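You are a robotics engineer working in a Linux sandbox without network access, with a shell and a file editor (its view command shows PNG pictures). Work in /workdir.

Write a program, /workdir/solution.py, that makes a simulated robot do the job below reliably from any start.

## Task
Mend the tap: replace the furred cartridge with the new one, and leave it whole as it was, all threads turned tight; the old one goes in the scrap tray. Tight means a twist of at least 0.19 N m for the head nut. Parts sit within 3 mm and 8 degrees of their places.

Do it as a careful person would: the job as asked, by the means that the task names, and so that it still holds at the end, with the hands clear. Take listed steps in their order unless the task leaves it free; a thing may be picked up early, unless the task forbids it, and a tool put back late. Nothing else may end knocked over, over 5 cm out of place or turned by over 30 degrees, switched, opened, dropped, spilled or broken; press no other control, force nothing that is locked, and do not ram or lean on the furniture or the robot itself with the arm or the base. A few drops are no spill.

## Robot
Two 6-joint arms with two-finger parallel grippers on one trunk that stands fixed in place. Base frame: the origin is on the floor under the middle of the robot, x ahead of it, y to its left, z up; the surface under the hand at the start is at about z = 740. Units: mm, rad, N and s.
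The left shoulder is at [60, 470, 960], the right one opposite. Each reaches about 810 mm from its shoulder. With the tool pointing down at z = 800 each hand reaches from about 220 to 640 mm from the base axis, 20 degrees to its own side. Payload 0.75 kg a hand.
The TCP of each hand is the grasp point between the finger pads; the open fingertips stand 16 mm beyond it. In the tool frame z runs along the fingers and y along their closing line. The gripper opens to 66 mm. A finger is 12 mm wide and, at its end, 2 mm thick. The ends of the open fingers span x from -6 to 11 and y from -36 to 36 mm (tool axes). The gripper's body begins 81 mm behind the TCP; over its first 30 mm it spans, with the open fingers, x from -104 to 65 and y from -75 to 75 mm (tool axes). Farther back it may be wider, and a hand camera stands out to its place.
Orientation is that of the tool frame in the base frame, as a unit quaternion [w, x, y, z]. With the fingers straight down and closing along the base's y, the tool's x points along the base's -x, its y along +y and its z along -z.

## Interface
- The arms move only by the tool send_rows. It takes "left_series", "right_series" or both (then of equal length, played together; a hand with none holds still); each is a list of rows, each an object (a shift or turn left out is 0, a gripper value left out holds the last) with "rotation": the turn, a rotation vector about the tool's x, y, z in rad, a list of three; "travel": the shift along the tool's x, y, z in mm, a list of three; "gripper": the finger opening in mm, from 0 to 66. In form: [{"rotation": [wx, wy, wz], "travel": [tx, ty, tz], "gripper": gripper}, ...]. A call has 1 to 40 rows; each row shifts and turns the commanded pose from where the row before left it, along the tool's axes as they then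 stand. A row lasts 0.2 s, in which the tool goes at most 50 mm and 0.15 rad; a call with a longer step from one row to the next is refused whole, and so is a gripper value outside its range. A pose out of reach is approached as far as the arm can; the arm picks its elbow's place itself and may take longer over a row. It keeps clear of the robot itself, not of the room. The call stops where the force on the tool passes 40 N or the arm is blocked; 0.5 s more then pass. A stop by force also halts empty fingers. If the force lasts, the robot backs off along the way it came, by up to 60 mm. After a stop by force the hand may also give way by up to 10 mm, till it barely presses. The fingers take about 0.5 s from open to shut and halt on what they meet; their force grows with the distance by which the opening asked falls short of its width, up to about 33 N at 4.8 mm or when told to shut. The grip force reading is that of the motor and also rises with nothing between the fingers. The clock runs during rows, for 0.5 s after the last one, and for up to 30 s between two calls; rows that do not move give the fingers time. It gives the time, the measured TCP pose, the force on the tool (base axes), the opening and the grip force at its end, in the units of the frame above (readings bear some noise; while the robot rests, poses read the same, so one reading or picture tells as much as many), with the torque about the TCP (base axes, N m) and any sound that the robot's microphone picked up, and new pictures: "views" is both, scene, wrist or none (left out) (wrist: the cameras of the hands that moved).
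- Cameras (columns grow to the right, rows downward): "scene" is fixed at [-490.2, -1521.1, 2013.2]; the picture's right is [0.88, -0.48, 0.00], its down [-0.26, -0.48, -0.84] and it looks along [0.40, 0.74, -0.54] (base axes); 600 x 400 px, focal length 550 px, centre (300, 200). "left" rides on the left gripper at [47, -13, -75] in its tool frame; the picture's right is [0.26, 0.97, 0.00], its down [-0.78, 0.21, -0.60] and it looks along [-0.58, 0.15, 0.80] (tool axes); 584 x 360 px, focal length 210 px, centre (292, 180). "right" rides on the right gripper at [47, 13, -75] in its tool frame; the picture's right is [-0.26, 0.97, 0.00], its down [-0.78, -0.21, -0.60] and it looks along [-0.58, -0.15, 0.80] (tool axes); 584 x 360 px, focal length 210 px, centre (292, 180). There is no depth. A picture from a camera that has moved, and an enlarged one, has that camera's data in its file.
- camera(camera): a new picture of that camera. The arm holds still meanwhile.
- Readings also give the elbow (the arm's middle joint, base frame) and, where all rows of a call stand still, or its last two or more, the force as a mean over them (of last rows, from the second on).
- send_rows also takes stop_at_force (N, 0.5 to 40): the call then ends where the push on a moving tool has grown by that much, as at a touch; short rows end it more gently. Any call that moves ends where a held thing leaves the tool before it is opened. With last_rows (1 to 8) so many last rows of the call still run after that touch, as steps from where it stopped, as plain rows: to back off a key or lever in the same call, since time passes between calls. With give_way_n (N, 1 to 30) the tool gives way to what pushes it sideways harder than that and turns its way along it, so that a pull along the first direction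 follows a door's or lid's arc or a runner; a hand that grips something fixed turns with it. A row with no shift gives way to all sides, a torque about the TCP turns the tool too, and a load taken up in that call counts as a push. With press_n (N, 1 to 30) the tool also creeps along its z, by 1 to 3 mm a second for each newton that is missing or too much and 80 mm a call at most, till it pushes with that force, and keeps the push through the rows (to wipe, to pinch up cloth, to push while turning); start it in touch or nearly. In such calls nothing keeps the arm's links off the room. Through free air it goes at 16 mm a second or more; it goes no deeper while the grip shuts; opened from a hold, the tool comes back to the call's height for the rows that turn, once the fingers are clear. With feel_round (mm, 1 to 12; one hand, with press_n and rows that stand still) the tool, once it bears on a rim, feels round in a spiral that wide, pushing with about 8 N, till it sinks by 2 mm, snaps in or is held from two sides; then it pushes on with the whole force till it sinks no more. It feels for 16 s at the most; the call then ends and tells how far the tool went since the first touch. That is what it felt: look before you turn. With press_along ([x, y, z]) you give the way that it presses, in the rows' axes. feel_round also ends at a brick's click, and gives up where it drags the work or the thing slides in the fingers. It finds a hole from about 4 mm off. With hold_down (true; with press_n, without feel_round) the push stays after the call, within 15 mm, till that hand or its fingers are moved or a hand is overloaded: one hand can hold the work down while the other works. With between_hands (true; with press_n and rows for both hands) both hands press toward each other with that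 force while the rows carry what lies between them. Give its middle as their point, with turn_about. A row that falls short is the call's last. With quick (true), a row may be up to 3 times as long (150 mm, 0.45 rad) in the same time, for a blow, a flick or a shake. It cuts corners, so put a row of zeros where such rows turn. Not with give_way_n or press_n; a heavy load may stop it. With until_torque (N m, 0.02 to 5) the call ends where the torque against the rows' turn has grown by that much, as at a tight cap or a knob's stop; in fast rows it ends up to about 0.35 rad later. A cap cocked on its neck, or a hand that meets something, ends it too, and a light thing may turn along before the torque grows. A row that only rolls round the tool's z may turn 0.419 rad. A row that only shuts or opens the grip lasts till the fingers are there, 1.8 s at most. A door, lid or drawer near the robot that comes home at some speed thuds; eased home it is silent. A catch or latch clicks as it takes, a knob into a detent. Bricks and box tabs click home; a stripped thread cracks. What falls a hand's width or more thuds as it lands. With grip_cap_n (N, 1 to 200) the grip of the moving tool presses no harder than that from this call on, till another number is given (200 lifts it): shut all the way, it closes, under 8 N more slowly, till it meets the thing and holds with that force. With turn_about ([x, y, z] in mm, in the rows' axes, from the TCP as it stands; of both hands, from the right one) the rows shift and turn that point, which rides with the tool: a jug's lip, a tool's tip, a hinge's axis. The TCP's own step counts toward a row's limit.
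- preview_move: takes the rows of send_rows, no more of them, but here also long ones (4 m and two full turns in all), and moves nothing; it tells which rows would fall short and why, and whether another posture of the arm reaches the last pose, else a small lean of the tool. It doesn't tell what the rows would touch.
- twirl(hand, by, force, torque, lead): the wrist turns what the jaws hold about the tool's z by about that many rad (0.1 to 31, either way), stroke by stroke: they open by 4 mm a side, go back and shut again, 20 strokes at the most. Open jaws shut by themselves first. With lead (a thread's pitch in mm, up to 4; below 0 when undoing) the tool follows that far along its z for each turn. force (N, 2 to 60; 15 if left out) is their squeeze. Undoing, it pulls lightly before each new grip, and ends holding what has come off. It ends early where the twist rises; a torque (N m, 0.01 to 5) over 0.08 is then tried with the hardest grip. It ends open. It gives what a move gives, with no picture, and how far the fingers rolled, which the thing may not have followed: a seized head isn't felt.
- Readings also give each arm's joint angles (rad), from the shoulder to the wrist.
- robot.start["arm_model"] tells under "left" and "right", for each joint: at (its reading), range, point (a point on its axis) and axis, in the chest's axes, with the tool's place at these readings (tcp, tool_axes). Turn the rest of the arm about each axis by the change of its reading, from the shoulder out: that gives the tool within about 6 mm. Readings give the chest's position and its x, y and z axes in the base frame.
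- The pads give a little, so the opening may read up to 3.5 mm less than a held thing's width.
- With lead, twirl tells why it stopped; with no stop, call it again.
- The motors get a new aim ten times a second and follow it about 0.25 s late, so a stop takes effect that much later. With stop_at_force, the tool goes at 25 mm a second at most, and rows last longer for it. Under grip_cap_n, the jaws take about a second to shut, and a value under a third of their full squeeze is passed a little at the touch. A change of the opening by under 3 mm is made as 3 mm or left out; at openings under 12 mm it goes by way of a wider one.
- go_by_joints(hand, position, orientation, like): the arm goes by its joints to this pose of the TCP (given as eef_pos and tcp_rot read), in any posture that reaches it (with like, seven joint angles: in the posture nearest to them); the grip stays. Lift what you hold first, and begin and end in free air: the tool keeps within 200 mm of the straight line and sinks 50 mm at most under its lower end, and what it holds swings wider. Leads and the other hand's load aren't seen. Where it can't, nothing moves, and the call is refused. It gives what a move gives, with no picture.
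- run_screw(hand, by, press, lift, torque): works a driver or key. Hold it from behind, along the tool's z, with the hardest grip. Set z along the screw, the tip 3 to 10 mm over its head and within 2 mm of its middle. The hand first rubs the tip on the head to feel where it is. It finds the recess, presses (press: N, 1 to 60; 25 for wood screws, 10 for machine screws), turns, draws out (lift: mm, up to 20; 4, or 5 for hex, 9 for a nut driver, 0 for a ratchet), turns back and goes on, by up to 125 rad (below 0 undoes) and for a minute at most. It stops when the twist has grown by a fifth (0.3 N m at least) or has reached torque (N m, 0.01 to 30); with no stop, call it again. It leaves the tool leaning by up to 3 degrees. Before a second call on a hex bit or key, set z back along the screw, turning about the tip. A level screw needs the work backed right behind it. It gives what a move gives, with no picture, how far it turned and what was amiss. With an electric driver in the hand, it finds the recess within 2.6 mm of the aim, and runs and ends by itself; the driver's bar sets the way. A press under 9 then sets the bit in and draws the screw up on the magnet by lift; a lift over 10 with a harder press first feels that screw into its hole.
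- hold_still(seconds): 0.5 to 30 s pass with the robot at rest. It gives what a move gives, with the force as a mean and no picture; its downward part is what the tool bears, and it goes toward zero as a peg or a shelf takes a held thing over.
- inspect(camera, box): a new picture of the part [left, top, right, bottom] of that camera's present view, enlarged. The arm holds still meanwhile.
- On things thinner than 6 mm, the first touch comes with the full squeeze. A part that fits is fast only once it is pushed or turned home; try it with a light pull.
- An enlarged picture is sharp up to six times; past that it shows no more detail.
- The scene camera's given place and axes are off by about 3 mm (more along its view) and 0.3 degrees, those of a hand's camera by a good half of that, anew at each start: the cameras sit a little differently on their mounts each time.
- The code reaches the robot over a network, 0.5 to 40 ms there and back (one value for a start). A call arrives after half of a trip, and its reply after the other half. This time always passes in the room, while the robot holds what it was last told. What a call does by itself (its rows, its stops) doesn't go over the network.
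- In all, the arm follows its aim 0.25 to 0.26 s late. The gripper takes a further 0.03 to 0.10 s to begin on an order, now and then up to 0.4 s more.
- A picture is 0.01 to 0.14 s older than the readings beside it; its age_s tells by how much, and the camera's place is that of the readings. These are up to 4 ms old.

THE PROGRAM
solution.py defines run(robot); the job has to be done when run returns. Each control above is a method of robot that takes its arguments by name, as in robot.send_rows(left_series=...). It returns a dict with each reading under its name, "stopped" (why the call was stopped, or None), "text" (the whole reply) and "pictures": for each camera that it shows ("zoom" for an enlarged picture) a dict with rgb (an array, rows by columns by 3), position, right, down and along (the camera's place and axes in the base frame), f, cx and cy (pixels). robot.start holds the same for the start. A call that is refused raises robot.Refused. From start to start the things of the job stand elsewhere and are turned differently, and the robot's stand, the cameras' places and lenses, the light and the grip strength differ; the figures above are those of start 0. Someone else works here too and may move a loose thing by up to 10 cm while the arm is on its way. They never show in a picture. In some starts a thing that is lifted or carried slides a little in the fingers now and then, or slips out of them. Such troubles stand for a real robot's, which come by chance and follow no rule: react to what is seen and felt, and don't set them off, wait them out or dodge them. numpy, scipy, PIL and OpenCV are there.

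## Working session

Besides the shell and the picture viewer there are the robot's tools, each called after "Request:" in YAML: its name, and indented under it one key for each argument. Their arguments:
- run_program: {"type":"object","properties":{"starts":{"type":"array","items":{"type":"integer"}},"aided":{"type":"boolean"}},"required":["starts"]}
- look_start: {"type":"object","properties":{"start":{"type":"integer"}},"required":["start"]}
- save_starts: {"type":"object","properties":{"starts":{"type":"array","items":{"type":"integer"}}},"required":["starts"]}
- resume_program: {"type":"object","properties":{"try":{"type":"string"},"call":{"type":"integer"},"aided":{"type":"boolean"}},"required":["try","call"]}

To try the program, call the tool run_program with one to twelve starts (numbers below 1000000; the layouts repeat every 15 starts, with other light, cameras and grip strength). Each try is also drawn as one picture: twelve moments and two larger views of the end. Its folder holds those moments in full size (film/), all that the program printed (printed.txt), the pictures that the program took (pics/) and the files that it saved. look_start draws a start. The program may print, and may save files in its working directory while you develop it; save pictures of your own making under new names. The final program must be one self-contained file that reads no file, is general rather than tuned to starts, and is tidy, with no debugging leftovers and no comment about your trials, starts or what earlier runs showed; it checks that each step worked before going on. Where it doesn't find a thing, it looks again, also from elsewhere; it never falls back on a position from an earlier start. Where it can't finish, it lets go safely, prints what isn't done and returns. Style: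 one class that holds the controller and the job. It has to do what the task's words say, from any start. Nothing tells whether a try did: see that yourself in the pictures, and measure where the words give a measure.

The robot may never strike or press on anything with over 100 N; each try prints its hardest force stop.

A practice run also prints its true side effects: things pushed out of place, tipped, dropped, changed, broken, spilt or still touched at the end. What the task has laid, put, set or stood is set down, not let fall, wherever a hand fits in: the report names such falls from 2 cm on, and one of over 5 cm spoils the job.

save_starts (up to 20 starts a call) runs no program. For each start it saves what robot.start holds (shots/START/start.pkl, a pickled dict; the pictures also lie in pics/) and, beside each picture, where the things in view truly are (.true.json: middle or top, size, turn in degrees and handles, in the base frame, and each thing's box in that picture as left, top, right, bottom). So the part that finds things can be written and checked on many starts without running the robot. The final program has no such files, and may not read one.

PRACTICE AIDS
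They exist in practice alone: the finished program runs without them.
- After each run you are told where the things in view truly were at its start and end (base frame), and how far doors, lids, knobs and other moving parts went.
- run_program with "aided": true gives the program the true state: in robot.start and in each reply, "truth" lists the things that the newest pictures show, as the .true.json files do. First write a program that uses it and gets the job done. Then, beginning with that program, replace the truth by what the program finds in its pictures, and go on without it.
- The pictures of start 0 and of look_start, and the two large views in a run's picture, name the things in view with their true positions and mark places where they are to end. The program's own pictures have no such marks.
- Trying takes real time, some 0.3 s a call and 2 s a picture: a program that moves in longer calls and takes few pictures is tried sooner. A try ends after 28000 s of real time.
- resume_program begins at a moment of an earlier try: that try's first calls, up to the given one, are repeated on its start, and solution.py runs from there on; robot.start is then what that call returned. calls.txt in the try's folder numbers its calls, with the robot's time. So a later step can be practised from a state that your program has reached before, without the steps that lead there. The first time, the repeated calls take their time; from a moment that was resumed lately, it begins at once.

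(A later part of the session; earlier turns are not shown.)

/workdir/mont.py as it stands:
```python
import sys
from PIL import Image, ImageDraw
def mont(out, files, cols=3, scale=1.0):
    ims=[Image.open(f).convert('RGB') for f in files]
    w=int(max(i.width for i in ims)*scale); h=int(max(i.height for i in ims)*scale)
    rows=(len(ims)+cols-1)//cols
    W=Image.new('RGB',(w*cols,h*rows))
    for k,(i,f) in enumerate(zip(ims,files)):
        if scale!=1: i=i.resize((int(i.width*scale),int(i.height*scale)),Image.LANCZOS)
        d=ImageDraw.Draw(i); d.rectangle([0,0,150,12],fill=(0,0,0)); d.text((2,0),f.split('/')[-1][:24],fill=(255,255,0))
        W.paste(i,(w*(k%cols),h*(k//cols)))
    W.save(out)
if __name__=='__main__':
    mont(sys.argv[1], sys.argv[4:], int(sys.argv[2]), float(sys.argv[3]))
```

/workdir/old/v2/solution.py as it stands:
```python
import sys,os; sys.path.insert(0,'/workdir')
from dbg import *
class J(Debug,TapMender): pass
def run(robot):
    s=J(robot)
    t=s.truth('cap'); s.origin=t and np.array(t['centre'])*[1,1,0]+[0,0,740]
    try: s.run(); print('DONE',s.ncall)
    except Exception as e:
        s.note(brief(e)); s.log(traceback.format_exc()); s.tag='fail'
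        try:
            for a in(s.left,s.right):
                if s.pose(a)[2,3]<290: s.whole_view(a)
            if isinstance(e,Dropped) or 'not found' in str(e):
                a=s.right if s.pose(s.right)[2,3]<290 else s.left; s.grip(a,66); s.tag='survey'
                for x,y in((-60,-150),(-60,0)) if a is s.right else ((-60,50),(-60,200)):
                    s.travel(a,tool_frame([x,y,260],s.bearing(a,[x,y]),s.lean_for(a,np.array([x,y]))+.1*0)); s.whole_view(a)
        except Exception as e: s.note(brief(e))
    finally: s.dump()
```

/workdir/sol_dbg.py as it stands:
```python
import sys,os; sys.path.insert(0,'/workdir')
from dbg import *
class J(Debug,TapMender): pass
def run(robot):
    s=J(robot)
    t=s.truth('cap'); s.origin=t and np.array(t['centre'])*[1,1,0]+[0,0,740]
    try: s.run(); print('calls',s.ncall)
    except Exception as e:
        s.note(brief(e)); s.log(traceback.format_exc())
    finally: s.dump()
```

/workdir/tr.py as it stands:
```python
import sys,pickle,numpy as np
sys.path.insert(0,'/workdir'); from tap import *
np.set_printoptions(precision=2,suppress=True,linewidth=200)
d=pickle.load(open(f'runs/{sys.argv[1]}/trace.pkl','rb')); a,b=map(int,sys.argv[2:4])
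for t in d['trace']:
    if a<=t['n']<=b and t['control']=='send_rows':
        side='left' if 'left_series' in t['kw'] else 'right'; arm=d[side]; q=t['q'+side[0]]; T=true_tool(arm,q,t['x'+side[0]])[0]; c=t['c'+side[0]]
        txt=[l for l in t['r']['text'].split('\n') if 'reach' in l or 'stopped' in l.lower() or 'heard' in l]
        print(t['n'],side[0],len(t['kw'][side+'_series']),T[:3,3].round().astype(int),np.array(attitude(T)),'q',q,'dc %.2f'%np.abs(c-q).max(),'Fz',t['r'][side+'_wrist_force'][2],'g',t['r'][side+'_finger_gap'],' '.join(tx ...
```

Request:
run_program:
  starts: [105,106,107,108,109,110,111,112,113,114,115,116]

```text
start 105: the program ran to its end; ended at 608 s after 482 calls; force stops 0; side effects: none; picture: runs/038_start105/film.png
truly, at the start (base frame, mm): new cartridge middle [446.0, -225.0, 789.0], turned -90.0 degrees; head nut middle [396.0, -90.0, 871.0], turned -90.0 degrees; push cap middle [396.0, -90.0, 904.0], turned -90.0 degrees; scrap top [392.0, 121.0, 744.0], turned -94.0 degrees; scrap tray middle [392.0, 121.0, 755.0], turned -94.0 degrees; leaflet middle [591.0, -19.0, 873.0], turned -88.0 degrees
truly, at the end (base frame, mm): head nut middle [396.0, -90.0, 871.0], turned 46.0 degrees; push cap middle [396.0, -90.0, 904.0], turned -96.0 degrees; furred cartridge middle [393.0, 119.0, 789.0], turned -121.0 degrees; scrap top [393.0, 121.0, 744.0], turned -94.0 degrees; blue tube middle [270.0, -510.0, 743.0]; blue connector middle [398.0, -474.0, 748.0], turned -90.0 degrees; scrap tray middle [393.0, 121.0, 755.0], turned -94.0 degrees; blue connector middle [398.0, -546.0, 748.0], turned -90.0 degrees; pink connector middle [398.0, -604.0, 748.0], turned -90.0 degrees
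The tap is mended.

start 106: the program ran to its end; ended at 619 s after 502 calls; force stops 0; side effects: none; picture: runs/038_start106/film.png
truly, at the start (base frame, mm): new cartridge middle [496.0, -175.0, 789.0], turned -90.0 degrees; head nut middle [446.0, -40.0, 871.0], turned -90.0 degrees; push cap middle [446.0, -40.0, 904.0], turned -90.0 degrees; scrap top [401.0, 134.0, 744.0], turned -57.0 degrees; scrap tray middle [401.0, 134.0, 755.0], turned -57.0 degrees; blue connector middle [448.0, -424.0, 748.0], turned -90.0 degrees; leaflet middle [690.0, -10.0, 873.0], turned -84.0 degrees; blue tube middle [320.0, -460.0, 743.0]
truly, at the end (base frame, mm): head nut middle [446.0, -40.0, 871.0], turned -70.0 degrees; push cap middle [446.0, -40.0, 904.0], turned -92.0 degrees; furred cartridge middle [406.0, 141.0, 789.0], turned -108.0 degrees; scrap top [401.0, 134.0, 744.0], turned -57.0 degrees; blue tube middle [320.0, -460.0, 743.0]; blue connector middle [448.0, -424.0, 748.0], turned -90.0 degrees; scrap tray middle [401.0, 134.0, 755.0], turned -57.0 degrees; blue connector middle [448.0, -496.0, 748.0], turned -90.0 degrees; pink connector middle [448.0, -554.0, 748.0], turned -90.0 degrees
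The tap is mended.

start 107: the program ran to its end; ended at 652 s after 536 calls; force stops 0; side effects: none; picture: runs/038_start107/film.png
truly, at the start (base frame, mm): new cartridge middle [446.0, -125.0, 789.0], turned -90.0 degrees; head nut middle [396.0, 10.0, 871.0], turned -90.0 degrees; push cap middle [396.0, 10.0, 904.0], turned -90.0 degrees; scrap top [358.0, 209.0, 744.0], turned -87.0 degrees; scrap tray middle [358.0, 209.0, 755.0], turned -87.0 degrees; leaflet middle [624.0, 89.0, 873.0], turned -86.0 degrees
truly, at the end (base frame, mm): head nut middle [396.0, 10.0, 871.0], turned -53.0 degrees; push cap middle [396.0, 10.0, 904.0], turned -104.0 degrees; furred cartridge middle [359.0, 210.0, 789.0], turned -76.0 degrees; scrap top [358.0, 209.0, 744.0], turned -87.0 degrees; blue tube middle [270.0, -410.0, 743.0]; scrap tray middle [358.0, 209.0, 755.0], turned -87.0 degrees; blue connector middle [398.0, -374.0, 748.0], turned -90.0 degrees; blue connector middle [398.0, -446.0, 748.0], turned -90.0 degrees; pink connector middle [398.0, -504.0, 748.0], turned -90.0 degrees
The tap is mended.

start 108: the program ran to its end; ended at 650 s after 502 calls; force stops 0; side effects: none; picture: runs/038_start108/film.png
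truly, at the start (base frame, mm): new cartridge middle [446.0, -125.0, 789.0], turned -90.0 degrees; head nut middle [396.0, 10.0, 871.0], turned -90.0 degrees; push cap middle [396.0, 10.0, 904.0], turned -90.0 degrees; scrap top [345.0, 162.0, 744.0], turned -90.0 degrees; scrap tray middle [345.0, 162.0, 755.0], turned -90.0 degrees; blue connector middle [398.0, -374.0, 748.0], turned -90.0 degrees; blue tube middle [270.0, -410.0, 743.0]; blue connector middle [398.0, -446.0, 748.0], turned -90.0 degrees; leaflet middle [661.0, 43.0, 873.0], turned -102.0 degrees
truly, at the end (base frame, mm): head nut middle [396.0, 10.0, 871.0], turned -68.0 degrees; push cap middle [396.0, 10.0, 904.0], turned -102.0 degrees; furred cartridge middle [347.0, 161.0, 789.0], turned -83.0 degrees; scrap top [346.0, 162.0, 744.0], turned -90.0 degrees; blue tube middle [270.0, -410.0, 743.0]; blue connector middle [398.0, -374.0, 748.0], turned -90.0 degrees; blue connector middle [398.0, -446.0, 748.0], turned -90.0 degrees; scrap tray middle [346.0, 162.0, 755.0], turned -90.0 degrees; pink connector middle [398.0, -504.0, 748.0], turned -90.0 degrees
The tap is mended.

start 109: the program ran to its end; ended at 634 s after 515 calls; force stops 0; side effects: none; picture: runs/038_start109/film.png
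truly, at the start (base frame, mm): new cartridge middle [446.0, -175.0, 789.0], turned -90.0 degrees; head nut middle [396.0, -40.0, 871.0], turned -90.0 degrees; push cap middle [396.0, -40.0, 904.0], turned -90.0 degrees; scrap top [414.0, 162.0, 744.0], turned -109.0 degrees; scrap tray middle [414.0, 162.0, 755.0], turned -109.0 degrees; leaflet middle [619.0, -127.0, 873.0], turned -88.0 degrees
truly, at the end (base frame, mm): head nut middle [396.0, -40.0, 872.0], turned -48.0 degrees; push cap middle [396.0, -40.0, 904.0], turned -91.0 degrees; furred cartridge middle [419.0, 158.0, 789.0], turned -74.0 degrees; scrap top [415.0, 162.0, 744.0], turned -109.0 degrees; blue tube middle [270.0, -460.0, 743.0]; blue connector middle [398.0, -424.0, 748.0], turned -90.0 degrees; scrap tray middle [415.0, 162.0, 755.0], turned -109.0 degrees; blue connector middle [398.0, -496.0, 748.0], turned -90.0 degrees; pink connector middle [398.0, -554.0, 748.0], turned -90.0 degrees
The tap is mended.

start 110: the program ran to its end; ended at 654 s after 535 calls; force stops 0; side effects: none; picture: runs/038_start110/film.png
truly, at the start (base frame, mm): new cartridge middle [446.0, -175.0, 789.0], turned -90.0 degrees; head nut middle [396.0, -40.0, 871.0], turned -90.0 degrees; push cap middle [396.0, -40.0, 904.0], turned -90.0 degrees; scrap top [377.0, 161.0, 744.0], turned -114.0 degrees; scrap tray middle [377.0, 161.0, 755.0], turned -114.0 degrees; leaflet middle [651.0, -150.0, 873.0], turned -108.0 degrees; blue connector middle [398.0, -424.0, 748.0], turned -90.0 degrees; blue tube middle [270.0, -460.0, 743.0]
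truly, at the end (base frame, mm): return spring middle [395.0, -39.0, 896.0], turned -31.0 degrees; head nut middle [396.0, -40.0, 871.0], turned -32.0 degrees; push cap middle [396.0, -40.0, 904.0], turned -91.0 degrees; furred cartridge middle [379.0, 157.0, 789.0], turned -77.0 degrees; scrap top [377.0, 161.0, 744.0], turned -114.0 degrees; blue tube middle [270.0, -460.0, 743.0]; blue connector middle [398.0, -424.0, 748.0], turned -90.0 degrees; scrap tray middle [377.0, 161.0, 755.0], turned -114.0 degrees; blue connector middle [398.0, -496.0, 748.0], turned -90.0 degrees; pink connector middle [398.0, -554.0, 748.0], turned -90.0 degrees
The tap is mended.

start 111: the program ran to its end; ended at 1029 s after 859 calls; force stops 0; side effects: none; picture: runs/038_start111/film.png
truly, at the start (base frame, mm): new cartridge middle [496.0, -175.0, 789.0], turned -90.0 degrees; head nut middle [446.0, -40.0, 871.0], turned -90.0 degrees; push cap middle [446.0, -40.0, 904.0], turned -90.0 degrees; scrap top [481.0, 167.0, 744.0], turned -98.0 degrees; scrap tray middle [481.0, 167.0, 755.0], turned -98.0 degrees; blue connector middle [448.0, -424.0, 748.0], turned -90.0 degrees; blue tube middle [320.0, -460.0, 743.0]
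truly, at the end (base frame, mm): head nut middle [446.0, -40.0, 871.0], turned -54.0 degrees; push cap middle [446.0, -40.0, 904.0], turned 83.0 degrees; furred cartridge middle [482.0, 164.0, 789.0], turned -69.0 degrees; scrap top [481.0, 167.0, 744.0], turned -98.0 degrees; blue tube middle [320.0, -460.0, 743.0]; blue connector middle [448.0, -424.0, 748.0], turned -90.0 degrees; blue connector middle [448.0, -496.0, 748.0], turned -90.0 degrees; scrap tray middle [481.0, 167.0, 755.0], turned -98.0 degrees; pink connector middle [448.0, -554.0, 748.0], turned -90.0 degrees
Trouble: the nut slipped out of the fingers.
Trouble: the nut slipped out of the fingers.
Trouble: the old cartridge slipped out of the fingers.
Trouble: the cap is not where it was.
Trouble: the cap slipped out of the fingers.
The tap is mended.

start 112: the program ran to its end; ended at 612 s after 495 calls; force stops 0; side effects: none; picture: runs/038_start112/film.png
truly, at the start (base frame, mm): new cartridge middle [496.0, -225.0, 789.0], turned -90.0 degrees; head nut middle [446.0, -90.0, 871.0], turned -90.0 degrees; push cap middle [446.0, -90.0, 904.0], turned -90.0 degrees; scrap top [445.0, 129.0, 744.0], turned -94.0 degrees; scrap tray middle [445.0, 129.0, 755.0], turned -94.0 degrees; blue connector middle [448.0, -474.0, 748.0], turned -90.0 degrees; blue tube middle [320.0, -510.0, 743.0]
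truly, at the end (base frame, mm): head nut middle [446.0, -90.0, 871.0], turned -60.0 degrees; push cap middle [446.0, -90.0, 904.0], turned -90.0 degrees; furred cartridge middle [442.0, 129.0, 789.0], turned -118.0 degrees; scrap top [445.0, 129.0, 744.0], turned -94.0 degrees; blue tube middle [320.0, -510.0, 743.0]; blue connector middle [448.0, -474.0, 748.0], turned -90.0 degrees; scrap tray middle [445.0, 129.0, 755.0], turned -94.0 degrees; blue connector middle [448.0, -546.0, 748.0], turned -90.0 degrees; pink connector middle [448.0, -604.0, 748.0], turned -90.0 degrees
The tap is mended.

start 113: the program ran to its end; ended at 621 s after 503 calls; force stops 0; side effects: none; picture: runs/038_start113/film.png
truly, at the start (base frame, mm): new cartridge middle [446.0, -225.0, 789.0], turned -90.0 degrees; head nut middle [396.0, -90.0, 871.0], turned -90.0 degrees; push cap middle [396.0, -90.0, 904.0], turned -90.0 degrees; scrap top [399.0, 80.0, 744.0], turned -96.0 degrees; scrap tray middle [399.0, 80.0, 755.0], turned -96.0 degrees; leaflet middle [600.0, -177.0, 873.0], turned -88.0 degrees; blue connector middle [398.0, -474.0, 748.0], turned -90.0 degrees; blue tube middle [270.0, -510.0, 743.0]; blue connector middle [398.0, -546.0, 748.0], turned -90.0 degrees
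truly, at the end (base frame, mm): head nut middle [396.0, -90.0, 871.0], turned -53.0 degrees; push cap middle [396.0, -90.0, 904.0], turned -95.0 degrees; furred cartridge middle [398.0, 79.0, 789.0], turned -109.0 degrees; scrap top [399.0, 80.0, 744.0], turned -96.0 degrees; blue tube middle [270.0, -510.0, 743.0]; blue connector middle [398.0, -474.0, 748.0], turned -90.0 degrees; blue connector middle [398.0, -546.0, 748.0], turned -90.0 degrees; scrap tray middle [399.0, 80.0, 755.0], turned -96.0 degrees; leaflet middle [600.0, -177.0, 873.0], turned -88.0 degrees; pink connector middle [398.0, -604.0, 748.0], turned -90.0 degrees
The tap is mended.

start 114: the program ran to its end; ended at 673 s after 526 calls; force stops 0; side effects: none; picture: runs/038_start114/film.png
truly, at the start (base frame, mm): new cartridge middle [446.0, -75.0, 789.0], turned -90.0 degrees; head nut middle [396.0, 60.0, 871.0], turned -90.0 degrees; push cap middle [396.0, 60.0, 904.0], turned -90.0 degrees; scrap top [312.0, 262.0, 744.0], turned -90.0 degrees; scrap tray middle [312.0, 262.0, 755.0], turned -90.0 degrees; leaflet middle [617.0, 57.0, 873.0], turned -90.0 degrees; blue connector middle [398.0, -324.0, 748.0], turned -90.0 degrees; blue tube middle [270.0, -360.0, 743.0]
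truly, at the end (base frame, mm): head nut middle [396.0, 60.0, 871.0], turned -66.0 degrees; push cap middle [396.0, 60.0, 904.0], turned -88.0 degrees; furred cartridge middle [311.0, 263.0, 789.0], turned -75.0 degrees; scrap top [312.0, 262.0, 744.0], turned -90.0 degrees; blue tube middle [270.0, -360.0, 743.0]; scrap tray middle [312.0, 262.0, 755.0], turned -90.0 degrees; blue connector middle [398.0, -324.0, 748.0], turned -90.0 degrees; blue connector middle [398.0, -396.0, 748.0], turned -90.0 degrees; pink connector middle [398.0, -454.0, 748.0], turned -90.0 degrees
The tap is mended.

start 115: the program ran to its end; ended at 633 s after 495 calls; force stops 0; side effects: none; picture: runs/038_start115/film.png
truly, at the start (base frame, mm): new cartridge middle [496.0, -225.0, 789.0], turned -90.0 degrees; head nut middle [446.0, -90.0, 871.0], turned -90.0 degrees; push cap middle [446.0, -90.0, 904.0], turned -90.0 degrees; scrap top [410.0, 117.0, 744.0], turned -112.0 degrees; scrap tray middle [410.0, 117.0, 755.0], turned -112.0 degrees; leaflet middle [690.0, -123.0, 873.0], turned -101.0 degrees; blue connector middle [448.0, -474.0, 748.0], turned -90.0 degrees; blue tube middle [320.0, -510.0, 743.0]
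truly, at the end (base frame, mm): return spring middle [445.0, -90.0, 896.0], turned -99.0 degrees; head nut middle [446.0, -90.0, 871.0], turned -97.0 degrees; push cap middle [446.0, -90.0, 904.0], turned -91.0 degrees; furred cartridge middle [412.0, 121.0, 789.0], turned -124.0 degrees; scrap top [411.0, 116.0, 744.0], turned -112.0 degrees; blue tube middle [320.0, -510.0, 743.0]; blue connector middle [448.0, -474.0, 748.0], turned -90.0 degrees; scrap tray middle [411.0, 116.0, 755.0], turned -112.0 degrees; blue connector middle [448.0, -546.0, 748.0], turned -90.0 degrees; pink connector middle [448.0, -604.0, 748.0], turned -90.0 degrees
The tap is mended.

start 116: the program ran to its end; ended at 634 s after 519 calls; force stops 0; side effects: none; picture: runs/038_start116/film.png
truly, at the start (base frame, mm): new cartridge middle [446.0, -175.0, 789.0], turned -90.0 degrees; head nut middle [396.0, -40.0, 871.0], turned -90.0 degrees; push cap middle [396.0, -40.0, 904.0], turned -90.0 degrees; scrap top [350.0, 154.0, 744.0], turned -100.0 degrees; scrap tray middle [350.0, 154.0, 755.0], turned -100.0 degrees; leaflet middle [621.0, -120.0, 873.0], turned -99.0 degrees; blue connector middle [398.0, -424.0, 748.0], turned -90.0 degrees; blue tube middle [270.0, -460.0, 743.0]
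truly, at the end (base frame, mm): return spring middle [395.0, -41.0, 896.0], turned -57.0 degrees; head nut middle [396.0, -40.0, 871.0], turned -56.0 degrees; push cap middle [396.0, -40.0, 904.0], turned -54.0 degrees; furred cartridge middle [352.0, 151.0, 789.0], turned -81.0 degrees; scrap top [350.0, 154.0, 744.0], turned -100.0 degrees; blue tube middle [270.0, -460.0, 743.0]; blue connector middle [398.0, -424.0, 748.0], turned -90.0 degrees; scrap tray middle [350.0, 154.0, 755.0], turned -100.0 degrees; blue connector middle [398.0, -496.0, 748.0], turned -90.0 degrees; pink connector middle [398.0, -554.0, 748.0], turned -90.0 degrees
The tap is mended.
```

View /workdir/runs/038_start111/film.png

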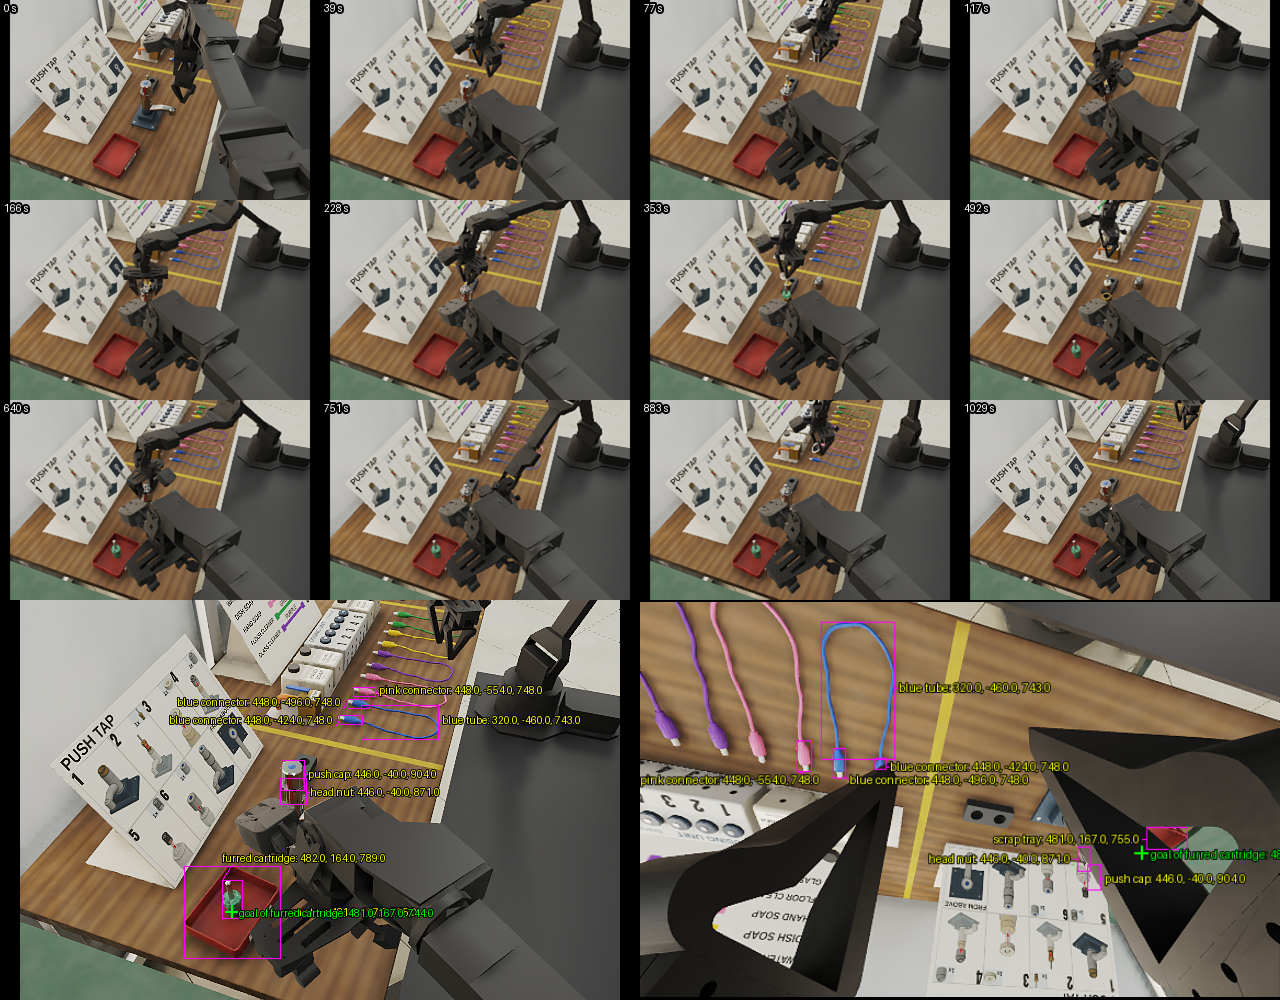

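```bash
cd /workdir && cp solution.py old/final_038.py && ls runs/038_start111 runs/038_start111/film && tail -5 runs/038_start111/calls.txt | cut -c1-200 && ls runs/038_start111/pics | wc -l && du -sh runs
```

```text
runs/038_start111:
calls.txt
film
film.png
pics
printed.txt
solution.py

runs/038_start111/film:
00_0s.png
01_39s.png
02_77s.png
03_117s.png
04_166s.png
05_228s.png
06_353s.png
07_492s.png
08_640s.png
09_751s.png
10_883s.png
11_1029s.png
855 1023.2 s send_rows
856 1023.2 s inspect
857 1023.8 s inspect
858 1024.6 s send_rows
859 1028.8 s send_rows
262
7.1G	runs
```

```bash
cd /workdir && df -h . | tail -1 && rm -rf runs/0[01]*/pics runs/02*/pics runs/03[0-7]*/pics && du -sh runs && cp sol_dbg.py solution.py
```

```text
/dev/vda        252G  8.6G   73G  11% /
4.8G	runs
```

Request:
run_program:
  starts: [117,118,119,120,121,122,123,124,125,126,127,128]
  aided: true

```text
start 117: the program ran to its end; ended at 657 s after 534 calls; force stops 0; side effects: none; picture: runs/039_start117/film.png
truly, at the start (base frame, mm): new cartridge middle [496.0, -225.0, 789.0], turned -90.0 degrees; head nut middle [446.0, -90.0, 871.0], turned -90.0 degrees; push cap middle [446.0, -90.0, 904.0], turned -90.0 degrees; scrap top [498.0, 114.0, 744.0], turned -70.0 degrees; scrap tray middle [498.0, 114.0, 755.0], turned -70.0 degrees; blue connector middle [448.0, -474.0, 748.0], turned -90.0 degrees; blue tube middle [320.0, -510.0, 743.0]
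truly, at the end (base frame, mm): head nut middle [446.0, -90.0, 871.0], turned -66.0 degrees; push cap middle [446.0, -90.0, 904.0], turned -91.0 degrees; furred cartridge middle [502.0, 115.0, 789.0], turned -116.0 degrees; scrap top [498.0, 114.0, 744.0], turned -70.0 degrees; blue tube middle [320.0, -510.0, 743.0]; blue connector middle [448.0, -474.0, 748.0], turned -90.0 degrees; blue connector middle [448.0, -546.0, 748.0], turned -90.0 degrees; scrap tray middle [498.0, 114.0, 755.0], turned -70.0 degrees; pink connector middle [448.0, -604.0, 748.0], turned -90.0 degrees
The tap is mended.
calls 534

start 118: the program ran to its end; ended at 614 s after 485 calls; force stops 0; side effects: none; picture: runs/039_start118/film.png
truly, at the start (base frame, mm): new cartridge middle [496.0, -175.0, 789.0], turned -90.0 degrees; head nut middle [446.0, -40.0, 871.0], turned -90.0 degrees; push cap middle [446.0, -40.0, 904.0], turned -90.0 degrees; scrap top [424.0, 118.0, 744.0], turned -88.0 degrees; scrap tray middle [424.0, 118.0, 755.0], turned -88.0 degrees
truly, at the end (base frame, mm): head nut middle [446.0, -40.0, 871.0], turned -96.0 degrees; push cap middle [446.0, -40.0, 904.0], turned -94.0 degrees; furred cartridge middle [423.0, 119.0, 789.0], turned -80.0 degrees; scrap top [424.0, 118.0, 744.0], turned -88.0 degrees; blue tube middle [320.0, -460.0, 743.0]; blue connector middle [448.0, -424.0, 748.0], turned -90.0 degrees; blue connector middle [448.0, -496.0, 748.0], turned -90.0 degrees; scrap tray middle [424.0, 118.0, 755.0], turned -88.0 degrees; pink connector middle [448.0, -554.0, 748.0], turned -90.0 degrees
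#5 sight l at [-61.  84. 259.] ok=False good=63 whole=0.33 shift=[-0.  0. -0.] rot=[ 0.  0. -0.]
#11 sight l at [-98. 134. 231.] ok=False good=107 whole=0.35 shift=[-0.1 -0.1  0.1] rot=[-0.  0.  0.]
#275 slide new 7
The tap is mended.
calls 485

start 119: the program ran to its end; ended at 601 s after 478 calls; force stops 0; side effects: none; picture: runs/039_start119/film.png
truly, at the start (base frame, mm): new cartridge middle [496.0, -225.0, 789.0], turned -90.0 degrees; head nut middle [446.0, -90.0, 871.0], turned -90.0 degrees; push cap middle [446.0, -90.0, 904.0], turned -90.0 degrees; scrap top [388.0, 96.0, 744.0], turned -60.0 degrees; scrap tray middle [388.0, 96.0, 755.0], turned -60.0 degrees
truly, at the end (base frame, mm): return spring middle [447.0, -90.0, 896.0], turned -35.0 degrees; head nut middle [446.0, -90.0, 871.0], turned -34.0 degrees; push cap middle [446.0, -90.0, 904.0], turned -91.0 degrees; furred cartridge middle [387.0, 96.0, 789.0], turned -125.0 degrees; scrap top [388.0, 96.0, 744.0], turned -60.0 degrees; blue tube middle [320.0, -510.0, 743.0]; blue connector middle [448.0, -474.0, 748.0], turned -90.0 degrees; scrap tray middle [388.0, 96.0, 755.0], turned -60.0 degrees; blue connector middle [448.0, -546.0, 748.0], turned -90.0 degrees
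#260 held_new r=1.09 step=[  0.4   0.3 -11.9] [ 1. -1. -0.] at [  49. -134.  124.] ax [-0.  0. 10.]
The tap is mended.
calls 478

start 120: the program ran to its end; ended at 622 s after 500 calls; force stops 0; side effects: none; picture: runs/039_start120/film.png
truly, at the start (base frame, mm): new cartridge middle [446.0, -225.0, 789.0], turned -90.0 degrees; head nut middle [396.0, -90.0, 871.0], turned -90.0 degrees; push cap middle [396.0, -90.0, 904.0], turned -90.0 degrees; scrap top [392.0, 121.0, 744.0], turned -94.0 degrees; scrap tray middle [392.0, 121.0, 755.0], turned -94.0 degrees; leaflet middle [591.0, -19.0, 873.0], turned -88.0 degrees
truly, at the end (base frame, mm): return spring middle [395.0, -90.0, 896.0], turned -28.0 degrees; head nut middle [396.0, -90.0, 871.0], turned -31.0 degrees; push cap middle [396.0, -90.0, 904.0], turned -85.0 degrees; furred cartridge middle [395.0, 120.0, 789.0], turned -123.0 degrees; scrap top [392.0, 121.0, 744.0], turned -94.0 degrees; blue tube middle [270.0, -510.0, 743.0]; blue connector middle [398.0, -474.0, 748.0], turned -90.0 degrees; scrap tray middle [392.0, 121.0, 755.0], turned -94.0 degrees; blue connector middle [398.0, -546.0, 748.0], turned -90.0 degrees; pink connector middle [398.0, -604.0, 748.0], turned -90.0 degrees
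#43 slide cap 15
#248 held_old r=1.17 step=[-4.4 -0.4 -9.9] [-1. -2.  0.] at [ -0.  -0. 190.] ax [-0.  0. 10.]
The tap is mended.
calls 500

start 121: the program ran to its end; ended at 706 s after 604 calls; force stops 0; side effects: none; picture: runs/039_start121/film.png
truly, at the start (base frame, mm): new cartridge middle [496.0, -175.0, 789.0], turned -90.0 degrees; head nut middle [446.0, -40.0, 871.0], turned -90.0 degrees; push cap middle [446.0, -40.0, 904.0], turned -90.0 degrees; scrap top [401.0, 134.0, 744.0], turned -57.0 degrees; scrap tray middle [401.0, 134.0, 755.0], turned -57.0 degrees; blue connector middle [448.0, -424.0, 748.0], turned -90.0 degrees; blue tube middle [320.0, -460.0, 743.0]; blue connector middle [448.0, -496.0, 748.0], turned -90.0 degrees; leaflet middle [690.0, -10.0, 873.0], turned -84.0 degrees
truly, at the end (base frame, mm): head nut middle [446.0, -40.0, 871.0], turned -70.0 degrees; push cap middle [446.0, -40.0, 904.0], turned -94.0 degrees; furred cartridge middle [405.0, 132.0, 789.0], turned -109.0 degrees; scrap top [401.0, 134.0, 744.0], turned -57.0 degrees; blue tube middle [320.0, -460.0, 743.0]; blue connector middle [448.0, -424.0, 748.0], turned -90.0 degrees; scrap tray middle [401.0, 134.0, 755.0], turned -57.0 degrees; blue connector middle [448.0, -496.0, 748.0], turned -90.0 degrees; pink connector middle [448.0, -554.0, 748.0], turned -90.0 degrees
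#5 sight l at [-71. 102. 263.] ok=False good=53 whole=0.31 shift=[-0.  0. -0.] rot=[0. 0. 0.]
#9 sight l at [-75. 102. 249.] ok=False good=107 whole=0.34 shift=[0.4 0.1 0.3] rot=[-0.  -0.1  0. ]
The tap is mended.
calls 604

start 122: the program ran to its end; ended at 641 s after 500 calls; force stops 0; side effects: none; picture: runs/039_start122/film.png
truly, at the start (base frame, mm): new cartridge middle [446.0, -125.0, 789.0], turned -90.0 degrees; head nut middle [396.0, 10.0, 871.0], turned -90.0 degrees; push cap middle [396.0, 10.0, 904.0], turned -90.0 degrees; scrap top [358.0, 209.0, 744.0], turned -87.0 degrees; scrap tray middle [358.0, 209.0, 755.0], turned -87.0 degrees; leaflet middle [624.0, 89.0, 873.0], turned -86.0 degrees; blue connector middle [398.0, -374.0, 748.0], turned -90.0 degrees; blue tube middle [270.0, -410.0, 743.0]; blue connector middle [398.0, -446.0, 748.0], turned -90.0 degrees
truly, at the end (base frame, mm): head nut middle [396.0, 10.0, 871.0], turned -66.0 degrees; push cap middle [396.0, 10.0, 904.0], turned -104.0 degrees; furred cartridge middle [358.0, 209.0, 789.0], turned -78.0 degrees; scrap top [358.0, 209.0, 744.0], turned -87.0 degrees; blue tube middle [270.0, -410.0, 743.0]; scrap tray middle [358.0, 209.0, 755.0], turned -87.0 degrees; blue connector middle [398.0, -374.0, 748.0], turned -90.0 degrees; blue connector middle [398.0, -446.0, 748.0], turned -90.0 degrees; pink connector middle [398.0, -504.0, 748.0], turned -90.0 degrees
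#11 sight l at [-65.  91. 231.] ok=False good=101 whole=0.33 shift=[-0.2 -0.1 -0.2] rot=[ 0.  0. -0.]
The tap is mended.
calls 500

start 123: the program ran to its end; ended at 668 s after 536 calls; force stops 0; side effects: none; picture: runs/039_start123/film.png
truly, at the start (base frame, mm): new cartridge middle [446.0, -125.0, 789.0], turned -90.0 degrees; head nut middle [396.0, 10.0, 871.0], turned -90.0 degrees; push cap middle [396.0, 10.0, 904.0], turned -90.0 degrees; scrap top [345.0, 162.0, 744.0], turned -90.0 degrees; scrap tray middle [345.0, 162.0, 755.0], turned -90.0 degrees; blue connector middle [398.0, -374.0, 748.0], turned -90.0 degrees; leaflet middle [661.0, 43.0, 873.0], turned -102.0 degrees; blue tube middle [270.0, -410.0, 743.0]; blue connector middle [398.0, -446.0, 748.0], turned -90.0 degrees
truly, at the end (base frame, mm): head nut middle [396.0, 10.0, 871.0], turned -68.0 degrees; push cap middle [396.0, 10.0, 904.0], turned -105.0 degrees; furred cartridge middle [346.0, 160.0, 789.0], turned -83.0 degrees; scrap top [346.0, 162.0, 744.0], turned -90.0 degrees; blue tube middle [270.0, -410.0, 743.0]; blue connector middle [398.0, -374.0, 748.0], turned -90.0 degrees; blue connector middle [398.0, -446.0, 748.0], turned -90.0 degrees; scrap tray middle [346.0, 162.0, 755.0], turned -90.0 degrees; pink connector middle [398.0, -504.0, 748.0], turned -90.0 degrees
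The tap is mended.
calls 536

start 124: the program ran to its end; ended at 633 s after 496 calls; force stops 0; side effects: none; picture: runs/039_start124/film.png
truly, at the start (base frame, mm): new cartridge middle [446.0, -175.0, 789.0], turned -90.0 degrees; head nut middle [396.0, -40.0, 871.0], turned -90.0 degrees; push cap middle [396.0, -40.0, 904.0], turned -90.0 degrees; scrap top [414.0, 162.0, 744.0], turned -109.0 degrees; scrap tray middle [414.0, 162.0, 755.0], turned -109.0 degrees; leaflet middle [619.0, -127.0, 873.0], turned -88.0 degrees; blue connector middle [398.0, -424.0, 748.0], turned -90.0 degrees
truly, at the end (base frame, mm): return spring middle [394.0, -41.0, 896.0], turned -59.0 degrees; head nut middle [396.0, -40.0, 872.0], turned -56.0 degrees; push cap middle [396.0, -40.0, 904.0], turned -91.0 degrees; furred cartridge middle [417.0, 158.0, 789.0], turned -72.0 degrees; scrap top [415.0, 161.0, 744.0], turned -109.0 degrees; blue tube middle [270.0, -460.0, 743.0]; blue connector middle [398.0, -424.0, 748.0], turned -90.0 degrees; scrap tray middle [415.0, 161.0, 755.0], turned -109.0 degrees; blue connector middle [398.0, -496.0, 748.0], turned -90.0 degrees; pink connector middle [398.0, -554.0, 748.0], turned -90.0 degrees
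The tap is mended.
calls 496

start 125: the program ran to its end; ended at 615 s after 485 calls; force stops 0; side effects: none; picture: runs/039_start125/film.png
truly, at the start (base frame, mm): new cartridge middle [446.0, -175.0, 789.0], turned -90.0 degrees; head nut middle [396.0, -40.0, 871.0], turned -90.0 degrees; push cap middle [396.0, -40.0, 904.0], turned -90.0 degrees; scrap top [377.0, 161.0, 744.0], turned -114.0 degrees; scrap tray middle [377.0, 161.0, 755.0], turned -114.0 degrees; leaflet middle [651.0, -150.0, 873.0], turned -108.0 degrees; blue connector middle [398.0, -424.0, 748.0], turned -90.0 degrees; blue tube middle [270.0, -460.0, 743.0]
truly, at the end (base frame, mm): return spring middle [397.0, -41.0, 896.0], turned -26.0 degrees; head nut middle [396.0, -40.0, 871.0], turned -33.0 degrees; push cap middle [396.0, -40.0, 904.0], turned -48.0 degrees; furred cartridge middle [378.0, 159.0, 789.0], turned -79.0 degrees; scrap top [377.0, 161.0, 744.0], turned -114.0 degrees; blue tube middle [270.0, -460.0, 743.0]; blue connector middle [398.0, -424.0, 748.0], turned -90.0 degrees; scrap tray middle [377.0, 161.0, 755.0], turned -114.0 degrees; blue connector middle [398.0, -496.0, 748.0], turned -90.0 degrees; pink connector middle [398.0, -554.0, 748.0], turned -90.0 degrees
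The tap is mended.
calls 485

start 126: the program ran to its end; ended at 176 s after 135 calls; force stops 3, the hardest at 40 N; side effects: none; picture: runs/039_start126/film.png
truly, at the start (base frame, mm): new cartridge middle [496.0, -175.0, 789.0], turned -90.0 degrees; head nut middle [446.0, -40.0, 871.0], turned -90.0 degrees; push cap middle [446.0, -40.0, 904.0], turned -90.0 degrees; scrap top [481.0, 167.0, 744.0], turned -98.0 degrees; scrap tray middle [481.0, 167.0, 755.0], turned -98.0 degrees; blue connector middle [448.0, -424.0, 748.0], turned -90.0 degrees; blue tube middle [320.0, -460.0, 743.0]; leaflet middle [705.0, -52.0, 873.0], turned -89.0 degrees
truly, at the end (base frame, mm): new cartridge middle [496.0, -175.0, 789.0], turned -90.0 degrees; return spring middle [446.0, -41.0, 897.0], turned 100.0 degrees; head nut middle [446.0, -40.0, 873.0], turned 100.0 degrees; push cap middle [375.0, -174.0, 758.0], turned -96.0 degrees; furred cartridge middle [446.0, -40.0, 871.0], turned -90.0 degrees; scrap top [481.0, 167.0, 744.0], turned -98.0 degrees; leaflet middle [705.0, -52.0, 873.0], turned -89.0 degrees; scrap tray middle [481.0, 167.0, 755.0], turned -98.0 degrees; blue connector middle [448.0, -424.0, 748.0], turned -90.0 degrees; blue tube middle [320.0, -460.0, 743.0]; blue connector middle [448.0, -496.0, 748.0], turned -90.0 degrees
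#103 right arm was stopped (stopped in row 1 (right hand): th | unscrew>start_stroke>settle>follow
#107 right arm cannot reach that far | unscrew>reach_nut>travel>move
#111 right arm cannot reach that far | unscrew>reach_nut>travel>move
#115 right arm cannot reach that far | unscrew>reach_nut>travel>move
#119 right arm cannot reach that far | unscrew>reach_nut>travel>move
#123 right arm cannot reach that far | unscrew>reach_nut>travel>move
#127 right arm cannot reach that far | unscrew>reach_nut>travel>move
#131 right arm cannot reach that far | unscrew>reach_nut>travel>move
#135 right arm cannot reach that far | withdraw>park>travel>move
Not done: free the hands; unscrew the nut; take the nut off; take the ring off; put the old cartridge in the tray; fit the new cartridge; fit the ring; fit the nut; tighten the nut; fit the spring; feel the spring; fit the cap.
calls 135

start 127: the program ran to its end; ended at 219 s after 154 calls; force stops 0; side effects: none; picture: runs/039_start127/film.png
truly, at the start (base frame, mm): new cartridge middle [496.0, -225.0, 789.0], turned -90.0 degrees; head nut middle [446.0, -90.0, 871.0], turned -90.0 degrees; push cap middle [446.0, -90.0, 904.0], turned -90.0 degrees; scrap top [445.0, 129.0, 744.0], turned -94.0 degrees; scrap tray middle [445.0, 129.0, 755.0], turned -94.0 degrees
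truly, at the end (base frame, mm): new cartridge middle [496.0, -225.0, 789.0], turned -90.0 degrees; head nut middle [446.0, -90.0, 871.0], turned -90.0 degrees; push cap middle [446.0, -90.0, 904.0], turned -90.0 degrees; scrap top [445.0, 129.0, 744.0], turned -94.0 degrees; blue tube middle [320.0, -510.0, 743.0]; blue connector middle [448.0, -474.0, 748.0], turned -90.0 degrees; scrap tray middle [445.0, 129.0, 755.0], turned -94.0 degrees; blue connector middle [448.0, -546.0, 748.0], turned -90.0 degrees; pink connector middle [448.0, -604.0, 748.0], turned -90.0 degrees
36 shift=[0.5 0.2 0. ] rot=[ 0.  -0.1  0.1]
#54 left camera has not found the tap | calibrate
#60 sight l at [-88. 126. 239.] ok=False good=98 whole=0.32 shift=[0. 0. 0.] rot=[0. 0. 0.]
#62 sight l at [-86. 127. 260.] ok=False good=54 whole=0.33 shift=[0. 0. 0.] rot=[0. 0. 0.]
#66 sight l at [-86. 128. 249.] ok=False good=97 whole=0.32 shift=[-0.  0. -0.] rot=[-0.  0. -0.]
#70 sight l at [-87. 127. 240.] ok=False good=107 whole=0.35 shift=[0.5 0.2 0.1] rot=[ 0.  -0.1  0.1]
#73 left camera has not found the tap | calibrate
#79 sight l at [-87. 127. 239.] ok=False good=95 whole=0.31 shift=[0. 0. 0.] rot=[0. 0. 0.]
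#81 sight l at [-86. 125. 260.] ok=False good=51 whole=0.31 shift=[0. 0. 0.] rot=[0. 0. 0.]
#85 sight l at [-86. 126. 253.] ok=False good=89 whole=0.29 shift=[-0.  0. -0.] rot=[-0.  0. -0.]
#92 left camera has not found the tap | calibrate
#98 sight l at [-87. 127. 239.] ok=False good=97 whole=0.32 shift=[0. 0. 0.] rot=[0. 0. 0.]
#100 sight l at [-87. 127. 260.] ok=False good=52 whole=0.32 shift=[0. 0. 0.] rot=[0. 0. 0.]
#104 sight l at [-85. 128. 250.] ok=False good=90 whole=0.29 shift=[-0.  0. -0.] rot=[-0.  0. -0.]
#108 sight l at [-87. 126. 240.] ok=False good=108 whole=0.35 shift=[0.4 0.2 0. ] rot=[ 0.  -0.   0.1]
#111 left camera has not found the tap | calibrate
#117 sight l at [-86. 127. 240.] ok=False good=100 whole=0.32 shift=[0. 0. 0.] rot=[0. 0. 0.]
#119 sight l at [-86. 127. 259.] ok=False good=52 whole=0.32 shift=[0. 0. 0.] rot=[0. 0. 0.]
#123 sight l at [-86. 127. 253.] ok=False good=95 whole=0.31 shift=[-0.  0. -0.] rot=[ 0.  0. -0.]
#127 sight l at [-87. 127. 239.] ok=False good=103 whole=0.33 shift=[0.5 0.1 0.1] rot=[-0.  -0.1  0. ]
#130 left camera has not found the tap | calibrate
#136 sight l at [-87. 127. 239.] ok=False good=100 whole=0.33 shift=[0. 0. 0.] rot=[0. 0. 0.]
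#138 sight l at [-86. 127. 260.] ok=False good=50 whole=0.31 shift=[0. 0. 0.] rot=[0. 0. 0.]
#142 sight l at [-85. 127. 256.] ok=False good=97 whole=0.31 shift=[-0.  0. -0.] rot=[-0.  0. -0.]
#146 sight l at [-86. 126. 239.] ok=False good=106 whole=0.34 shift=[0.5 0.2 0.1] rot=[ 0.  -0.1  0.1]
#149 left camera has not found the tap | calibrate
Not done: find the tap with the left hand; find the tray; find the tap with the right hand; take the cap off; unscrew the nut; take the nut off; take the ring off; put the old cartridge in the tray; fit the new cartridge; fit the ring; fit the nut; tighten the nut; fit the spring; feel the spring; fit the cap.
calls 154

start 128: the program ran to its end; ended at 613 s after 491 calls; force stops 0; side effects: none; picture: runs/039_start128/film.png
truly, at the start (base frame, mm): new cartridge middle [446.0, -225.0, 789.0], turned -90.0 degrees; head nut middle [396.0, -90.0, 871.0], turned -90.0 degrees; push cap middle [396.0, -90.0, 904.0], turned -90.0 degrees; scrap top [399.0, 80.0, 744.0], turned -96.0 degrees; scrap tray middle [399.0, 80.0, 755.0], turned -96.0 degrees; leaflet middle [600.0, -177.0, 873.0], turned -88.0 degrees; blue connector middle [398.0, -474.0, 748.0], turned -90.0 degrees; blue tube middle [270.0, -510.0, 743.0]
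truly, at the end (base frame, mm): return spring middle [395.0, -90.0, 896.0], turned -53.0 degrees; head nut middle [396.0, -90.0, 871.0], turned -54.0 degrees; push cap middle [396.0, -90.0, 904.0], turned -78.0 degrees; furred cartridge middle [401.0, 78.0, 789.0], turned -109.0 degrees; scrap top [400.0, 79.0, 744.0], turned -96.0 degrees; blue tube middle [270.0, -510.0, 743.0]; blue connector middle [398.0, -474.0, 748.0], turned -90.0 degrees; blue connector middle [398.0, -546.0, 748.0], turned -90.0 degrees; scrap tray middle [400.0, 79.0, 755.0], turned -96.0 degrees; leaflet middle [600.0, -177.0, 873.0], turned -88.0 degrees; pink connector middle [398.0, -604.0, 748.0], turned -90.0 degrees
The tap is mended.
calls 491
```

```bash
cd /workdir && sed -n '/unscrew/,$p' runs/039_start126/log.txt | cut -c1-330 | head -22; python3 tr.py 039_start126 88 108 0; head -12 runs/039_start127/log.txt | cut -c1-120; python3 mont.py /tmp/m.png 2 1.0 runs/039_start127/dbg/0060_sight.jpg runs/039_start127/dbg/0062_sight.jpg runs/039_start127/dbg/0066_sight.jpg runs/039_start118/dbg/0011_sight.jpg
```

```text
#61 ==== unscrew  t=98
#66 sight r at [ -0.  -0. 200.] ok=True good=108 whole=0.59 shift=[-0.   0.   0.1] rot=[-0. -0.  0.]
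#67 at_nut r=1.06 step=[-0.6 -0.5  0.9] [-0.  0. -0.] at [ -1.  -1. 129.] ax [ 0.  0. 10.]
#67       w=0.58 sh=0.48 su=1.0 guess [  0.   0. 128.] gap=62.0  true [  0.   0. 131.] tilt 0
#75 t=124 stroke r p=[  5.2  -1.2 142.1] Fz=1.9 Tz=0.03 gap=41.4 q=[0.83, 1.1, 0.35, -0.02, 1.76, -2.01]
#103 STOP stopped in row 1 (right hand): the arm was blocked; the commanded pose is now the measured
#103 Trouble: the right arm was stopped (stopped in row 1 (right hand): the arm was blocked; the commanded pose is now the measured one) in unscrew>start_stroke>settle>follow
#103 ==== recover  t=150
#107 ==== unscrew  t=153
#107 Trouble: the right arm cannot reach that far in unscrew>reach_nut>travel>move
#107 ==== recover  t=153
#111 STOP stopped in row 1 (right hand): the force on the tool passed its limit at 40 N (the reading
#111 ==== unscrew  t=157
#111 Trouble: the right arm cannot reach that far in unscrew>reach_nut>travel>move
#111 ==== recover  t=157
#115 ==== unscrew  t=160
#115 Trouble: the right arm cannot reach that far in unscrew>reach_nut>travel>move
#115 ==== recover  t=160
#119 STOP stopped in row 1 (right hand): the force on the tool passed its limit at 40 N (the reading
#119 ==== unscrew  t=163
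#119 Trouble: the right arm cannot reach that far in unscrew>reach_nut>travel>move
#119 ==== recover  t=163
88 r 1 [ 19  24 183] [-1.21 -0.08] q [ 0.83  1.1   0.21 -0.01  1.71  2.  ] dc 0.08 Fz -3.3 g 60.4 
89 r 1 [ 20  25 171] [-1.21 -0.08] q [ 0.83  1.12  0.2  -0.    1.7   1.99] dc 0.08 Fz -3.1 g 60.4 
90 r 1 [ 20  25 156] [-1.21 -0.07] q [ 0.83  1.14  0.22 -0.01  1.69  1.99] dc 0.11 Fz -3.0 g 60.4 
91 r 1 [ 22  29 165] [-1.21 -0.09] q [ 0.83  1.12  0.24 -0.    1.67  1.99] dc 0.04 Fz 2.8 g 59.8 
92 r 1 [ 22  28 176] [-1.21 -0.1 ] q [ 0.83  1.1   0.24 -0.    1.67  1.99] dc 0.06 Fz 1.5 g 60.4 
93 r 1 [ 20  27 169] [-1.21 -0.09] q [0.83 1.12 0.23 0.   1.69 1.99] dc 0.07 Fz -4.9 g 60.4 
94 r 1 [ 21  28 175] [-1.21 -0.1 ] q [0.83 1.08 0.28 0.   1.65 1.99] dc 0.02 Fz -0.3 g 60.4 
95 r 1 [ 19  27 171] [-1.2  -0.09] q [0.83 1.08 0.29 0.   1.65 1.99] dc 0.07 Fz -2.5 g 60.3 
96 r 1 [ 19  27 183] [-1.2  -0.09] q [ 0.83  1.08  0.24 -0.    1.68  1.99] dc 0.13 Fz 0.6 g 60.4 
97 r 1 [ 19  27 192] [-1.21 -0.1 ] q [0.84 1.07 0.24 0.   1.69 1.99] dc 0.10 Fz 1.2 g 60.4 
98 r 1 [ 21  30 208] [-1.21 -0.12] q [0.83 1.05 0.22 0.   1.68 1.99] dc 0.11 Fz 1.7 g 60.4 
99 r 1 [ 21  31 217] [-1.21 -0.13] q [0.83 1.04 0.22 0.   1.68 1.99] dc 0.10 Fz 1.1 g 60.4 
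100 r 1 [ 22  32 221] [-1.21 -0.14] q [0.83 1.04 0.21 0.   1.67 1.99] dc 0.10 Fz -1.3 g 60.4 
101 r 1 [ 26  36 239] [-1.22 -0.16] q [0.83 1.02 0.19 0.01 1.65 1.99] dc 0.03 Fz 1.9 g 60.4 
102 r 1 [ 25  35 239] [-1.22 -0.16] q [0.83 1.04 0.15 0.01 1.68 1.99] dc 0.01 Fz 8.9 g 60.4 
103 r 1 [  2  13 154] [-1.2  -0.03] q [0.84 1.14 0.22 0.   1.79 1.99] dc 0.14 Fz 1.3 g 60.8 
104 l 1 [-188  361  300] [-0.49  0.02] q [ 0.6  -0.39  2.03  0.08  1.48  0.1 ] dc 0.01 Fz 1.3 g 66.0 
105 l 1 [-188  362  300] [-0.49  0.02] q [ 0.6  -0.39  2.03  0.08  1.48  0.1 ] dc 0.01 Fz 2.1 g 66.0 
106 r 1 [ 15  28 189] [-1.21 -0.1 ] q [0.84 1.1  0.18 0.01 1.72 2.  ] dc 0.04 Fz 1.5 g 60.4 
107 r 1 [ 12  24 168] [-1.2  -0.08] q [0.84 1.13 0.2  0.01 1.73 2.  ] dc 0.03 Fz -2.2 g 66.0 
108 l 1 [-187  361  300] [-0.49  0.02] q [ 0.6  -0.39  2.03  0.09  1.48  0.1 ] dc 0.01 Fz 1.5 g 66.0 
#0 ==== calibrate left t=0
#3 !! sight l at [-92. 133. 239.] ok=False good=102 whole=0.33 shift=[0. 0. 0.] rot=[0. 0. 0.]
#5 !! sight l at [-92. 134. 260.] ok=False good=56 whole=0.35 shift=[0. 0. 0.] rot=[0. 0. 0.]
#7 sight l at [-93. 133. 243.] ok=True good=85 whole=0.40 shift=[  9.4 -13.5   0.6] rot=[ 0.9 -2.7  0.1]
#9 !! sight l at [-93. 135. 248.] ok=False good=90 whole=0.31 shift=[-0.  0. -0.] rot=[-0.  0. -0.]
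#11 sight l at [-126.  183.  233.] ok=True good=122 whole=0.41 shift=[-2.  -1.3 -0. ] rot=[ 0.1  0.3 -0.2]
#13 !! sight l at [-93. 131. 241.] ok=False good=110 whole=0.36 shift=[0.4 0.2 0.1] rot=[ 0.  -0.1  0.1]
#16 Trouble: the left camera has not found the tap in calibrate
#16 ==== recover  t=27
#20 ==== calibrate left t=30
#22 !! sight l at [-89. 126. 240.] ok=False good=95 whole=0.31 shift=[0. 0. 0.] rot=[0. 0. 0.]
#24 !! sight l at [-86. 127. 260.] ok=False good=56 whole=0.34 shift=[0. 0. 0.] rot=[0. 0. 0.]
```

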